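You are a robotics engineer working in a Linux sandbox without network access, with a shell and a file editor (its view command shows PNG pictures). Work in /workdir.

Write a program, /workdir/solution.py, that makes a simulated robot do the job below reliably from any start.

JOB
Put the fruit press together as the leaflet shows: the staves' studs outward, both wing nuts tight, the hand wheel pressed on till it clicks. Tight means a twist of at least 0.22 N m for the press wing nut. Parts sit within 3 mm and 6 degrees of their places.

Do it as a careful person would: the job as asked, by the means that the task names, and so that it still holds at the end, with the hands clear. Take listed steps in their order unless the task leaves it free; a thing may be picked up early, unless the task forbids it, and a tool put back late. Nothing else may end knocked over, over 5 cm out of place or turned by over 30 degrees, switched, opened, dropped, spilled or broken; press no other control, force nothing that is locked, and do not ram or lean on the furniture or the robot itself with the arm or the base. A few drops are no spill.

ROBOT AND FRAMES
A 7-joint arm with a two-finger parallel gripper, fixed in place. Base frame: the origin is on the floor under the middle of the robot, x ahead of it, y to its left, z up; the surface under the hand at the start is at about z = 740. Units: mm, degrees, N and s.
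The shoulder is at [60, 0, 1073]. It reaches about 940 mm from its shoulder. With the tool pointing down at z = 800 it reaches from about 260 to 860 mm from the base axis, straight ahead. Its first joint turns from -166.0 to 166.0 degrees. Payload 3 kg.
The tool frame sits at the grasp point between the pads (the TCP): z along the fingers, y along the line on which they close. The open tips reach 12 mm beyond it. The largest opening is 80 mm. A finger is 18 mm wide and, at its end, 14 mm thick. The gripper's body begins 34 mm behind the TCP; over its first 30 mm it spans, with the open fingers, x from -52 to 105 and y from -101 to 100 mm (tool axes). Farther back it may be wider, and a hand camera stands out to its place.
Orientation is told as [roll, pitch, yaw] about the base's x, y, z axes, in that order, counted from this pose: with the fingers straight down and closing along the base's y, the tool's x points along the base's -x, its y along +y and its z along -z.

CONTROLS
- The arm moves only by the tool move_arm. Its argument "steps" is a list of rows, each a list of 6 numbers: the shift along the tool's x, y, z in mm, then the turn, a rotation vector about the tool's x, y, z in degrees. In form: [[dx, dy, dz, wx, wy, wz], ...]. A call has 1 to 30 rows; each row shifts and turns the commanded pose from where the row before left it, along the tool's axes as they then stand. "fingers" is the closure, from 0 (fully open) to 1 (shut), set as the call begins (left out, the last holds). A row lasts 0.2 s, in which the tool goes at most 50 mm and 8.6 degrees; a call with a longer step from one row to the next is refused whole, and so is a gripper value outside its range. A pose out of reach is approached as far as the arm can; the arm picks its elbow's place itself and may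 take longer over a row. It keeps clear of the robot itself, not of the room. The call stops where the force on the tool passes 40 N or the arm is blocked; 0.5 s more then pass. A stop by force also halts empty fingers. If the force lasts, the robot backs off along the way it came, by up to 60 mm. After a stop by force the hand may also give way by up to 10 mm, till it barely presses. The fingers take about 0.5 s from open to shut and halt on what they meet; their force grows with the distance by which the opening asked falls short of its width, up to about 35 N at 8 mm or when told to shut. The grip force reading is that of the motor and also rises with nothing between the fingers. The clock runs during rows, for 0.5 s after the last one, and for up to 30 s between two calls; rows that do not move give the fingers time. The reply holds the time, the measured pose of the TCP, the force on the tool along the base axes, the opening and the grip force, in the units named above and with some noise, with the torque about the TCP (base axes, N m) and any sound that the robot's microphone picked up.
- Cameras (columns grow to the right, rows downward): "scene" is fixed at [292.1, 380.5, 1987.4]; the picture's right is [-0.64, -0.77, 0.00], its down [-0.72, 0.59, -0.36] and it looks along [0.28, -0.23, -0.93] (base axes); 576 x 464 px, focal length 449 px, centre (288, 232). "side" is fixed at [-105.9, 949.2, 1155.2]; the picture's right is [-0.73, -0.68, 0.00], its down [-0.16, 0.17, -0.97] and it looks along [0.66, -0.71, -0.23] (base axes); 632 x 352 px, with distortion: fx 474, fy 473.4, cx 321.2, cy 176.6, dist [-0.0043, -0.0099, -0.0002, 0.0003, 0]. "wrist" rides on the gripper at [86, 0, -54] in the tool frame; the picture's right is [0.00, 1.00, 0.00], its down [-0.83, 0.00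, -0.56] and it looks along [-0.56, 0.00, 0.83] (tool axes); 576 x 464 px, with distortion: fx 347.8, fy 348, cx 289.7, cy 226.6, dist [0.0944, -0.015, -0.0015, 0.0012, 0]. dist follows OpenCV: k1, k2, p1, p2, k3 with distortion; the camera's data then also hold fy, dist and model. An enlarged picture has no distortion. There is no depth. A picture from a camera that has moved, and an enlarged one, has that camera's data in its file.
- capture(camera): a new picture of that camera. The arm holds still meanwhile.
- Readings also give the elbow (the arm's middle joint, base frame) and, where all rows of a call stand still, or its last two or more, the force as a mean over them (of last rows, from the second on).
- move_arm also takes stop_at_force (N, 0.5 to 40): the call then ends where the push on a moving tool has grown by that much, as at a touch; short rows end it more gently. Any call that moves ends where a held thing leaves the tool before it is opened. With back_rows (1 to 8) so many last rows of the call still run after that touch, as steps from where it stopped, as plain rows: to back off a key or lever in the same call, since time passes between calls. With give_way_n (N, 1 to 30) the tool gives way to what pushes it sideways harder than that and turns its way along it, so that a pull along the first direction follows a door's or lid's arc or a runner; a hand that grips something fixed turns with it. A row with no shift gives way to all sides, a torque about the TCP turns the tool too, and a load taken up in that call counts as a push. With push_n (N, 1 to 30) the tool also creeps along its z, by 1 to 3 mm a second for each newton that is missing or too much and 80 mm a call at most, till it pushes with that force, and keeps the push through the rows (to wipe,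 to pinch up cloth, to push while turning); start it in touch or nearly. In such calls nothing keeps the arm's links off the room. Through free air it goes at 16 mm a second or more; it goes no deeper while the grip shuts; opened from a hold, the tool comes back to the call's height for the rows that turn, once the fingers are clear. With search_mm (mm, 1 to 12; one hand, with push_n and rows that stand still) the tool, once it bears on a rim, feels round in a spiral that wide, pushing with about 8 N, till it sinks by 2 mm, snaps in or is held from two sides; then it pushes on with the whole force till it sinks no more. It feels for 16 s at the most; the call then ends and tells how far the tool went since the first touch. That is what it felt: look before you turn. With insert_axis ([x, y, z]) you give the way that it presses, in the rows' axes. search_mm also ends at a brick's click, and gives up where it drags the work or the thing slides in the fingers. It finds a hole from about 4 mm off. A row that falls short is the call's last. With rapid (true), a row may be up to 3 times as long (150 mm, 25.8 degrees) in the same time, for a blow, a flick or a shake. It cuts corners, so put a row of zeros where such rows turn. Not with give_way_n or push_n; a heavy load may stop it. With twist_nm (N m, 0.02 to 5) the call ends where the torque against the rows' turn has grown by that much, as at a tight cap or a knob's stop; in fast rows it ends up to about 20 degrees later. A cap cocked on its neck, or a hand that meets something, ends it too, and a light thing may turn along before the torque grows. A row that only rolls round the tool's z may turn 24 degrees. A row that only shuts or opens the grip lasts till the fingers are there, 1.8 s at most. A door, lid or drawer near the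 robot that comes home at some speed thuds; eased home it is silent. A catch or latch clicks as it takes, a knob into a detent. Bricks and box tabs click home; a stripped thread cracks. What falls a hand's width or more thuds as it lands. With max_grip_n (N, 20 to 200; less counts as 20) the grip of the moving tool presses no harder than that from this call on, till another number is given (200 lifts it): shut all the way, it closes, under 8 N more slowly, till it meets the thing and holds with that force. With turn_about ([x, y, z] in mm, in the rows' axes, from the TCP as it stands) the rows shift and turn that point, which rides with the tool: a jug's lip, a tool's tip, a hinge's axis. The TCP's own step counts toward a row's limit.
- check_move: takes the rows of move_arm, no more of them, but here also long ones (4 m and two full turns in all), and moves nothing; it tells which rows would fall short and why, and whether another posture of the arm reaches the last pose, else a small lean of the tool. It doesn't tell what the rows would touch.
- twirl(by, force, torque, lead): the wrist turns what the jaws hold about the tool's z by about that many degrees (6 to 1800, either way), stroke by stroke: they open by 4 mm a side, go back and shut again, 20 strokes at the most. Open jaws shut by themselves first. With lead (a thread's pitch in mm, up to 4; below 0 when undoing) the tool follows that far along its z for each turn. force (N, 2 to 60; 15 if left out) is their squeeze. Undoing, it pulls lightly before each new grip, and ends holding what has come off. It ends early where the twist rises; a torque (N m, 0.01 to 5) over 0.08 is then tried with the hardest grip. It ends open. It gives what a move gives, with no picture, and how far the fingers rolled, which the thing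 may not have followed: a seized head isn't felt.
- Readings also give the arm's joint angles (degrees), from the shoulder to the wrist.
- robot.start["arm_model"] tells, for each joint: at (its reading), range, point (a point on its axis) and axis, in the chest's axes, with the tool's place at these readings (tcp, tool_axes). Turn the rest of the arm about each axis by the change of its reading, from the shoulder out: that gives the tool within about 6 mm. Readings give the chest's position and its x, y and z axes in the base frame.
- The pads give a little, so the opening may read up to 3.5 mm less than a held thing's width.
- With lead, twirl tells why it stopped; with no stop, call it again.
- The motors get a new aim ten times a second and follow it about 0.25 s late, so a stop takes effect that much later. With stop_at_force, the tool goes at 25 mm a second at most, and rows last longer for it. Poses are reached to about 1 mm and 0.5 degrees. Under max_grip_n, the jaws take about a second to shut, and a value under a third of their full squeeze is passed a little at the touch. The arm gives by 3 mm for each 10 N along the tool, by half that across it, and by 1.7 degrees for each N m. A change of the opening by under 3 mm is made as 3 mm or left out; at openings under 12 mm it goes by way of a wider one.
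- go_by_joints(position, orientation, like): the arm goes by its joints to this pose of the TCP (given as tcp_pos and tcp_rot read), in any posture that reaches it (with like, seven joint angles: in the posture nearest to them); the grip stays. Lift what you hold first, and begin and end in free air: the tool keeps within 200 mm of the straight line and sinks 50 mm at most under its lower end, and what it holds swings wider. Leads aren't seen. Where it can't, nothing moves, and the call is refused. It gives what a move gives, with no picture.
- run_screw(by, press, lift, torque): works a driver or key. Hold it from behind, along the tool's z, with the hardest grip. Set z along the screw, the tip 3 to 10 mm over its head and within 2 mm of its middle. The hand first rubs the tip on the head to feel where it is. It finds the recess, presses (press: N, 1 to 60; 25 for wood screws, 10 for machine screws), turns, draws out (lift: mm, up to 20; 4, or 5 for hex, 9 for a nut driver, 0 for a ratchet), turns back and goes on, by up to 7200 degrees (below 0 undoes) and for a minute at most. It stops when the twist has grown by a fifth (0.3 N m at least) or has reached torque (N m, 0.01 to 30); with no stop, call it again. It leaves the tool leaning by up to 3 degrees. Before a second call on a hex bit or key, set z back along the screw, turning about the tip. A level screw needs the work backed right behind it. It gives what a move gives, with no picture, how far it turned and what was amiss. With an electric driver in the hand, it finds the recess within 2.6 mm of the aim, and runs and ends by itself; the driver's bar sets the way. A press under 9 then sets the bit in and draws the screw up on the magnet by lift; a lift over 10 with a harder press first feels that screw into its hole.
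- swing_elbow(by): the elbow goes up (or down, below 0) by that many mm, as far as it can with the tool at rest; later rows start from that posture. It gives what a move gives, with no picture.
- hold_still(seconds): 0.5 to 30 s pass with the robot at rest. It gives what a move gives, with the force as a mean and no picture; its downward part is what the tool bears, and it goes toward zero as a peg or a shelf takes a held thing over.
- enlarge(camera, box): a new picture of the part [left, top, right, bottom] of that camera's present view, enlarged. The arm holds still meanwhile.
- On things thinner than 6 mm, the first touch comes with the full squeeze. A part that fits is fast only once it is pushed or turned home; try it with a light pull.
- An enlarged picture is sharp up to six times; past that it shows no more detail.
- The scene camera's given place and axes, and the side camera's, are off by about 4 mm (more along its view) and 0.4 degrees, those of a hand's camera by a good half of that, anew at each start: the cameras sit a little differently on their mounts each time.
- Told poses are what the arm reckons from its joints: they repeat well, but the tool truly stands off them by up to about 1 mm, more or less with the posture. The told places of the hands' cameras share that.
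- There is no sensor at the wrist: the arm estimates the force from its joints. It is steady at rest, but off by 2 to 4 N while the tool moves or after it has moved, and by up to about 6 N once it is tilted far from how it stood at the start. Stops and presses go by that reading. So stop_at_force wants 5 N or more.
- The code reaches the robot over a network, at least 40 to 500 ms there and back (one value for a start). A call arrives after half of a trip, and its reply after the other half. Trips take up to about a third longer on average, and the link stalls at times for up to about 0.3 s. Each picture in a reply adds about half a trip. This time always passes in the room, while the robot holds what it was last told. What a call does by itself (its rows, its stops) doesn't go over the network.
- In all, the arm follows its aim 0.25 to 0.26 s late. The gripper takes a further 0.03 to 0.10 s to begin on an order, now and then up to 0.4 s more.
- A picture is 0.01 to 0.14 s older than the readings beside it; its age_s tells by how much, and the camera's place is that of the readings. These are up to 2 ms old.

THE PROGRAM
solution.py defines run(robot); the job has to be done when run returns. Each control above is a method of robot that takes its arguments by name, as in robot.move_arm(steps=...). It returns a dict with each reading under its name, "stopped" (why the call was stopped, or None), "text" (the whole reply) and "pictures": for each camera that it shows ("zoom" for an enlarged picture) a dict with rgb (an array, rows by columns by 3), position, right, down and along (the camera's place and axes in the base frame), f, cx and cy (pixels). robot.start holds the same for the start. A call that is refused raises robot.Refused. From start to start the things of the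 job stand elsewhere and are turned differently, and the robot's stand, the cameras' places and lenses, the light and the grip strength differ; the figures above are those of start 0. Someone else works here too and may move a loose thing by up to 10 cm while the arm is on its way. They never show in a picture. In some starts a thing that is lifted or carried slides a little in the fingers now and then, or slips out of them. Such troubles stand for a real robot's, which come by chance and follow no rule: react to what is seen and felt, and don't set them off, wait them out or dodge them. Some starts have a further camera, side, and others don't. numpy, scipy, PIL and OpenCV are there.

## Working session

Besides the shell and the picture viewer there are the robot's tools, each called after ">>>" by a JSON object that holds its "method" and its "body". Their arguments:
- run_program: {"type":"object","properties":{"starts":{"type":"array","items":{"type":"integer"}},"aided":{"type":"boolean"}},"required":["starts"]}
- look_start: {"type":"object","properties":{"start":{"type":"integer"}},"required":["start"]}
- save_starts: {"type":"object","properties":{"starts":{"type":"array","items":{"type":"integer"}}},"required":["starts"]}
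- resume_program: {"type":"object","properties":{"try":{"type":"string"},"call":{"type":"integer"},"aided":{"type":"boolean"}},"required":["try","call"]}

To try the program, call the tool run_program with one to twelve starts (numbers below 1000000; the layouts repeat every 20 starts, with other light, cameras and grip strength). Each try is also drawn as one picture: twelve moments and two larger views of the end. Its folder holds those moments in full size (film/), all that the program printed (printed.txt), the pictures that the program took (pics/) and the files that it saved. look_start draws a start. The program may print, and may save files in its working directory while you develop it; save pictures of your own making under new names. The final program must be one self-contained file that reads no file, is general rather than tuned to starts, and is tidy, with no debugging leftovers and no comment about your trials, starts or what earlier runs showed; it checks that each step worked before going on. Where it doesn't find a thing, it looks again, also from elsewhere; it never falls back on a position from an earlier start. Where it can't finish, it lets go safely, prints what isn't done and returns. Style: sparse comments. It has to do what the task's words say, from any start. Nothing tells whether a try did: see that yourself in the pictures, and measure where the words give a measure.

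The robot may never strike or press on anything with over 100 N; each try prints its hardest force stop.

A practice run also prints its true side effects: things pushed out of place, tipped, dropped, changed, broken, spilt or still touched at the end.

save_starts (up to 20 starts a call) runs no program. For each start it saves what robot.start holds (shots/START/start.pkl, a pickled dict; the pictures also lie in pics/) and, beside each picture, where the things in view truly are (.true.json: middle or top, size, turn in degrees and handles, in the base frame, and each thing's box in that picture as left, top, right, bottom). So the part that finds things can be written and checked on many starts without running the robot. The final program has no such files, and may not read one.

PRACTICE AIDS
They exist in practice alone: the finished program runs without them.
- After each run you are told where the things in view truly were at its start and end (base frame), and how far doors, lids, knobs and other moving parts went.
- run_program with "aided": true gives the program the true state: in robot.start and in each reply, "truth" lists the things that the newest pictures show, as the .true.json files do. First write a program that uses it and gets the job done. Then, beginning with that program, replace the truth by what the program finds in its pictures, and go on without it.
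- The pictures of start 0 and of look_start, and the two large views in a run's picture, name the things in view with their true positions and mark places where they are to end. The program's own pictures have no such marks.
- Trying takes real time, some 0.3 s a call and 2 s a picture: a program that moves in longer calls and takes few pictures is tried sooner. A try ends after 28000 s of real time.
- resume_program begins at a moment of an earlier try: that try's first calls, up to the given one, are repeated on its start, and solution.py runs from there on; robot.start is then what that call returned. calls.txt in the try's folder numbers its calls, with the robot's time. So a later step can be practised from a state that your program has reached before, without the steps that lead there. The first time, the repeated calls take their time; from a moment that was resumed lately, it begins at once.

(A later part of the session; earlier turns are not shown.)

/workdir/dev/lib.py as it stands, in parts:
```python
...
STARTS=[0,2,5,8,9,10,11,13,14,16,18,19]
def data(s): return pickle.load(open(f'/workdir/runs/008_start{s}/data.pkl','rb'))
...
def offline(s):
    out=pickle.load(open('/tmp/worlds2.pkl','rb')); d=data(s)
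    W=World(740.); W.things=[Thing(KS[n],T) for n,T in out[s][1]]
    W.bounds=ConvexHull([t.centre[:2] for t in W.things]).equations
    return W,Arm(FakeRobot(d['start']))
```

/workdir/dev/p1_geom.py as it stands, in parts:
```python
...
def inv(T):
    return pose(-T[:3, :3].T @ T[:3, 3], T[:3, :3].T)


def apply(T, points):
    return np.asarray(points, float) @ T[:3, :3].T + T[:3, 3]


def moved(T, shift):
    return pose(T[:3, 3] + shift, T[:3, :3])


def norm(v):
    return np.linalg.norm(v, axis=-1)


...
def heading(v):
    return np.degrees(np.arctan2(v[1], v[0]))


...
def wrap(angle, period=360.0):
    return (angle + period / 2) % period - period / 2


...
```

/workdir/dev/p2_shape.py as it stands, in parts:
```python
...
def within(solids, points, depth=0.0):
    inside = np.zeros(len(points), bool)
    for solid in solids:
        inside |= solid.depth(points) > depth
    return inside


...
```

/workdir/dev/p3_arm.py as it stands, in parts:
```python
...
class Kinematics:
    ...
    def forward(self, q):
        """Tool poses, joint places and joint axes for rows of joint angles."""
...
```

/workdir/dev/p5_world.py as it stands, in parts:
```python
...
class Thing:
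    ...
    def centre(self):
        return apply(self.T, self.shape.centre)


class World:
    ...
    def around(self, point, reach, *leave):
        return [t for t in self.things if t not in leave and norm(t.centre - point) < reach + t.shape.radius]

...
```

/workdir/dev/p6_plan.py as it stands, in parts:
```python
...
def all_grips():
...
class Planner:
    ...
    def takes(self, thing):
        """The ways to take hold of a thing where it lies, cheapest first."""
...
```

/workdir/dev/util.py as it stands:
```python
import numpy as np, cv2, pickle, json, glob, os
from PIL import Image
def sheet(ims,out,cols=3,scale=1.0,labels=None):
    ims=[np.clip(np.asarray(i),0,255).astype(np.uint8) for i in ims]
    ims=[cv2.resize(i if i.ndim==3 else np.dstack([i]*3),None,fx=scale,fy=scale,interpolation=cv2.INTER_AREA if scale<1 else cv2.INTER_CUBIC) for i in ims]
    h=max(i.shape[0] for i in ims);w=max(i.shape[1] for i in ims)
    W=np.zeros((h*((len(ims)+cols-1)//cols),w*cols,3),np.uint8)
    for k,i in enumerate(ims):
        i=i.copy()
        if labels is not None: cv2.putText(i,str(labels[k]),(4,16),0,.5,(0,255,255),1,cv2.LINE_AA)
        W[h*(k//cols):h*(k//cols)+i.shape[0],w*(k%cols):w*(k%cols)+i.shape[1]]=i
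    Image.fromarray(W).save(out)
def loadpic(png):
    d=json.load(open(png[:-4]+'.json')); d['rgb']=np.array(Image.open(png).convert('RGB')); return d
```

View /tmp/a.png

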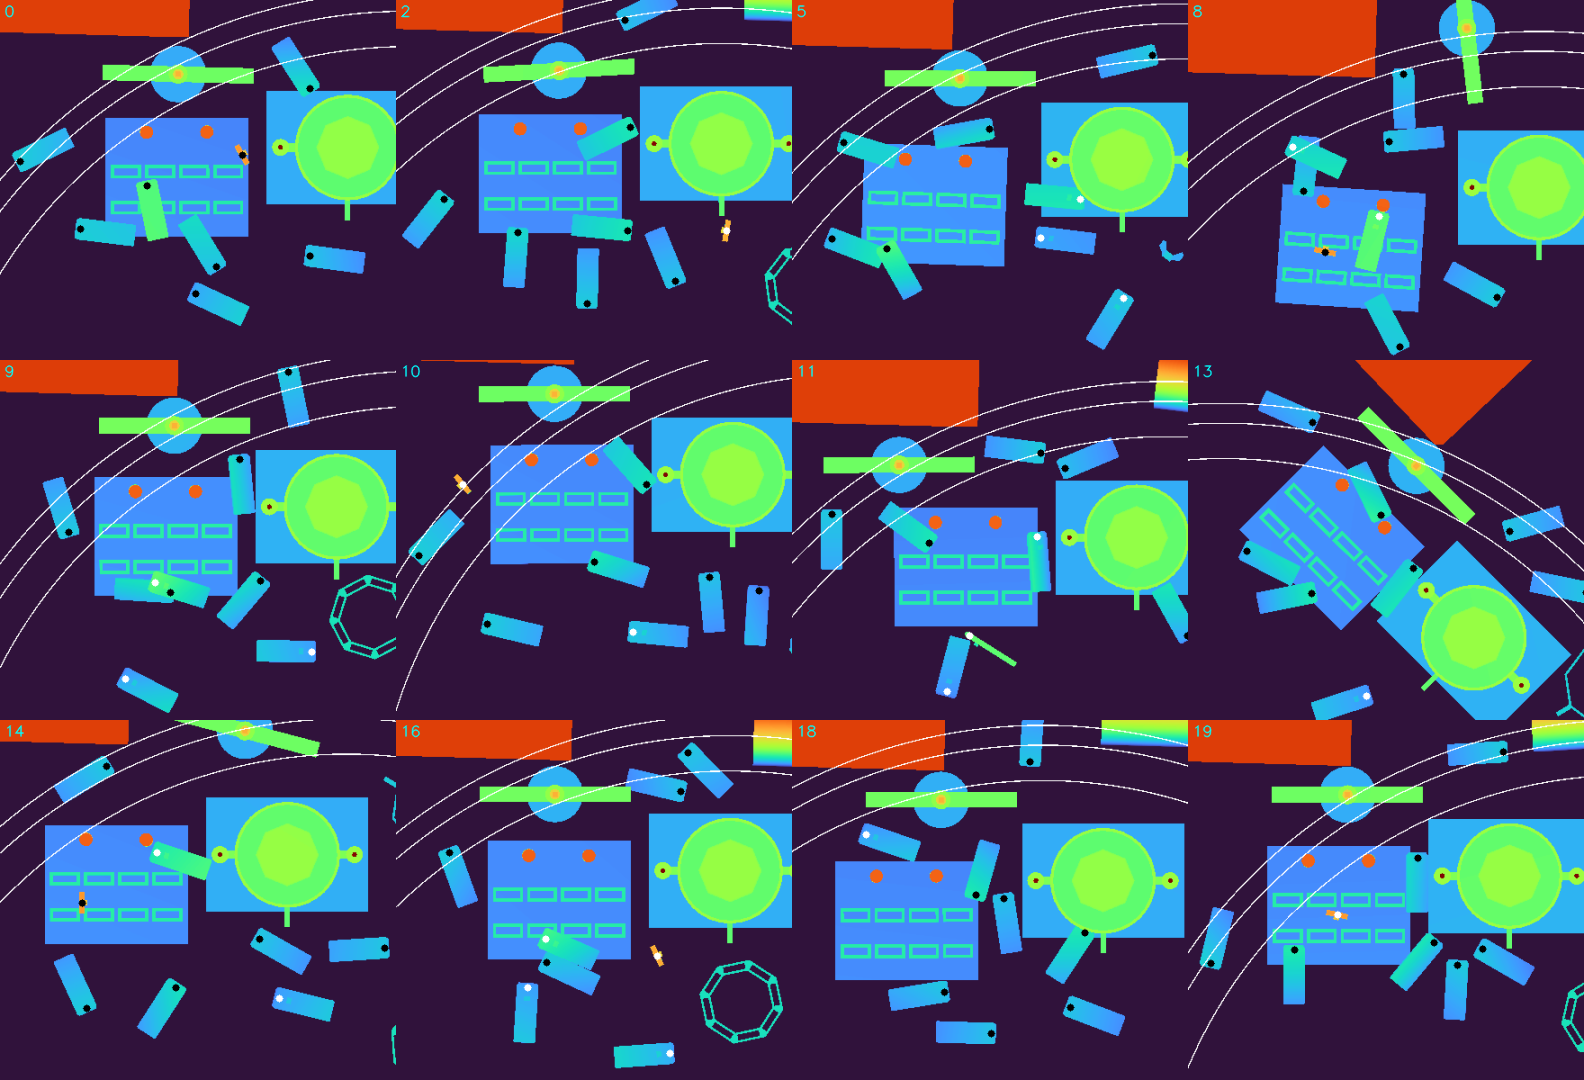

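```bash
cd /workdir; cat > /tmp/t6.py <<'E'
import sys; sys.path.insert(0,'/workdir/dev')
from lib import *
G=all_grips()
import lib; lib.all_grips=lambda:G
for s in STARTS:
    W,A=offline(s); PL=Planner(W,A)
    for t in sorted(W.all(stave),key=lambda t:t.centre[2]):
        pts=apply(t.T,STAVE.cloud)
        for dz in np.arange(0,8,.5):
            p=pts+Z*dz
            if p[:,2].min()>739.8 and not any(within(o.shape.solids,apply(inv(o.T),p),0.7).any() for o in W.around(t.centre,60,t) if o.kind in(rack,press)): break
        t.T=moved(t.T,Z*dz)
    W.things.remove(W.all(ring)[0])
    left=W.all(stave)
    while True:
        good=[t for t in left if PL.takes(t)]
        if not good: break
        for t in good: W.things.remove(t); left.remove(t)
    for t in left:
        o='%d %s r%.0f ang%.0f x%s'%(s,t.centre.round(),norm(t.centre[:2]-(60,0)),wrap(heading(t.T[:,2])-heading(t.centre-(60,0,0)),180),t.T[2,:3])
        allt=list(W.things)
        for other in W.around(t.centre,200,t):
            W.things=[x for x in allt if x is not other]
            m=PL.takes(t)
            if m: o+=' -%s:%.1f'%(other.kind.name,m[0].cost)
        W.things=[t]+[x for x in allt if x.kind in(basket,leaflet)]
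        o+=' alone:%d'%len(PL.takes(t))
        W.things=allt
        print(o)
E
python3 /tmp/t6.py
```

```text
0 [823. 186. 751.] r786 ang19 x[ 0.08 -0.99  0.14] -press:2.7 alone:266
0 [685. 608. 748.] r872 ang72 x[ 0.03 -1.    0.06] alone:0
2 [700. 190. 753.] r668 ang-80 x[-0.01 -1.    0.1 ] -press:2.0 -sleeve:1.7 alone:351
2 [915. 125. 746.] r865 ang-72 x[ 0.01 -1.    0.08] alone:0
5 [707. 524. 751.] r832 ang34 x[-0.02 -1.   -0.  ] -sleeve:3.0 alone:83
5 [556. 194. 748.] r533 ang62 x[0.02 1.   0.02] -press:1.8 alone:182
5 [733. 363. 749.] r765 ang72 x[ 0.27 -0.96  0.03] alone:194
9 [874. 222. 746.] r844 ang-4 x[-0.01 -1.    0.07] -press:2.4 alone:86
9 [728. 309. 749.] r736 ang-19 x[-0.35 -0.94 -0.01] alone:163
9 [552. 470. 754.] r680 ang43 x[-0.28 -0.96  0.04] -rack:3.7 alone:476
10 [674. 653. 791.] r896 ang-10 x[-0.01  0.    1.  ] -sleeve:2.2 alone:8
10 [586. 695. 748.] r872 ang83 x[ 0.01 -1.    0.07] alone:0
10 [706. 372. 753.] r745 ang12 x[-0.03 -1.    0.07] -press:2.2 -sleeve:2.3 alone:214
11 [821. 131. 746.] r773 ang-77 x[ 0.01 -1.    0.08] -press:2.0 alone:255
11 [650. 211. 763.] r626 ang-15 x[0.61 0.79 0.  ] alone:0
13 [ 935. -111.  747.] r882 ang73 x[-0.1  -0.99  0.03] alone:0
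13 [ 801. -244.  754.] r780 ang44 x[ 0.24 -0.96  0.15] -sleeve:6.3 alone:222
13 [ 749. -517.  746.] r861 ang-38 x[ 0.01 -1.    0.08] -press:2.5 alone:54
14 [816. 437. 746.] r873 ang-89 x[-0.01 -1.    0.08] alone:0
14 [681. 278. 768.] r680 ang47 x[ 0.03  1.   -0.09] -press:1.8 -sleeve:6.2 alone:259
16 [860.  42. 746.] r801 ang41 x[ 0.02 -1.    0.07] -press:7.0 -leaflet:2.5 alone:2
18 [755. 256. 751.] r741 ang51 x[ 0.11  0.99 -0.05] -sleeve:11.2 alone:223
18 [931.  18. 747.] r871 ang-5 x[ 0.01 -1.    0.09] -press:2.3 alone:59
19 [679. 354. 748.] r713 ang-30 x[-0.27 -0.96  0.02] alone:187
19 [894. 252. 747.] r872 ang77 x[-0.01 -1.    0.09] alone:0
19 [585. 688. 749.] r865 ang-66 x[ 0.08 -0.99  0.1 ] alone:0
```

```bash
cd /workdir; cat /tmp/t.py | head -40; python3 - <<'E'
import sys; sys.path.insert(0,'/workdir/dev')
from lib import *
d=data(0); k=Kinematics(d['start'])
T,p,a=k.forward(k.at[None]); print(apply(inv(T[0]),p[0])); print(a[0]@T[0][:3,:3])
print(d['start'].keys()); print(d['zooms'][0][2],{k:(v.shape if k=='rgb' else v) for k,v in d['zooms'][0][3].items()})
print(d['truth'][:3]); print(d['start']['text'][:600])
E
head -12 runs/008_start0/calls.txt | cut -c1-250; ls runs/008_start0
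```

```text
import sys; sys.path.insert(0,'/workdir/dev')
from lib import *
out={}
for s in [int(a) for a in sys.argv[1:]] or STARTS:
    d=data(s); cam,V=survey_views(d); t=time.time()
    T=search(PRESS,np.eye(4),V,d['F'][:3,3],100,1)[0][1]
    T,q=fit(PRESS,T,V,(20,20,.3,.1,.1,10),(10,5,3,2)); 
    P,q2=fit(PRESS,T,V,(20,20,.3,.1,.1,10),(5,4,3,2,1.5,1,1),calibrate=True)
    W=World(740.); W.things.append(Thing(press,P))
    for k in (leaflet,basket): W.seek_backdrop(k,V)
    for k in [rack]+LOOSE: W.seek(k,V,apply(P,(-70,0,0)),(500,700))
    o='start %d %.0fs'%(s,time.time()-t)
    for k in (leaflet,basket,rack):
        for th in W.all(k): L=inv(P)@th.T; o+=' %s %.2f (%.0f %.0f %.0f)'%(k.name,th.q,*L[:2,3],heading(L[:,0]))
    print(o); o='  '
    for k in LOOSE:
        o+=' %s%s'%(k.name[-5:],'' if len(W.all(k))==k.count else ' MISSING')
        for th in W.all(k):
            e=min(norm(th.centre-x['centre']) for x in d['truth'] if k.name in x['name'][-len(k.name):]); o+=' %.2f/%.0f'%(th.q,e)
    print(o); out[s]=(cam.error,[(th.kind.name,th.T) for th in W.things])
pickle.dump(out,open('/tmp/worlds.pkl','wb'))
[[ 364.87  162.55   62.72]
 [ 364.87  162.55   62.72]
 [ 504.66  219.43 -214.86]
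 [ 438.49  190.04 -254.32]
 [  80.81   34.82 -207.03]
 [  80.81   34.82 -207.03]
 [  -0.     -0.03 -100.  ]]
[[ 0.   -0.   -1.  ]
 [-0.38  0.93 -0.  ]
 [ 0.44  0.18 -0.88]
 [-0.4   0.92 -0.01]
 [-0.87 -0.37  0.33]
 [-0.4   0.92 -0.  ]
 [-0.   -0.    1.  ]]
dict_keys(['stopped', 'text', 'clock', 'tcp_pos', 'tcp_rot', 'force', 'wrist_torque', 'opening', 'gripper_force', 'joint angles', 'elbow', 'chest position', 'chest axes', 'truth', 'pictures', 'arm_model'])
[np.float64(158.96438646934786), np.float64(269.8228830971906), np.float64(294.5726457166075), np.float64(379.18438249014196)] {'position': array([ 698.7,  499.6, 1230.2]), 'right': array([ 0.61, -0.79, -0.02]), 'down': array([-0.79, -0.61, -0.04]), 'along': array([ 0.02,  0.04, -1.  ]), 'f': 1481.8, 'cx': 555.8, 'cy': -178.6, 'age_s': 0.039, 'rgb': (461, 576, 3)}
[{'name': 'stave ring', 'centre': [495.0, -81.0, 751.0], 'size': [142.0, 142.0, 22.0], 'yaw': 162.0, 'tilt': 0, 'foot_top_z': [740.0, 762.0]}, {'name': 'basket stave', 'centre': [549.0, 504.0, 750.0], 'size': [36.0, 14.0, 100.0], 'yaw': 173.0, 'tilt': 90, 'foot_top_z': [743.0, 757.0]}, {'name': 'basket stave', 'centre': [685.0, 609.0, 746.0], 'size': [36.0, 14.0, 100.0], 'yaw': -154.0, 'tilt': 86, 'foot_top_z': [735.0, 756.0]}]
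clock: 0.0
tcp_pos: [425.0, -162.3, 1135.6]
tcp_rot: [0.0, 0.1, 0.0]
force: [0.0, 0.0, 0.0]
wrist_torque: [0.0, 0.0, 0.0]
opening: 79.9
gripper_force: 0.1
joint angles: [-22.2, -28.5, -1.5, 137.6, -0.8, 71.0, -23.3]
elbow: [-13.2, 28.1, 1390.1]
chest position: [0.1, -0.0, 1073.1]
chest axes: [[1.0, 0.0004, 0.0], [-0.0004, 1.0, 0.0], [0.0, 0.0, 1.0]]
1 1.8 s go_by_joints
2 2.1 s capture
3 4.3 s go_by_joints
4 4.6 s capture
5 6.8 s go_by_joints
6 7.1 s capture
7 9.7 s go_by_joints
8 10.0 s capture
9 15.4 s go_by_joints
10 15.6 s capture
11 16.0 s enlarge
12 16.4 s enlarge
calls.txt
data.pkl
film
film.png
log.txt
pics
printed.txt
solution.py
```

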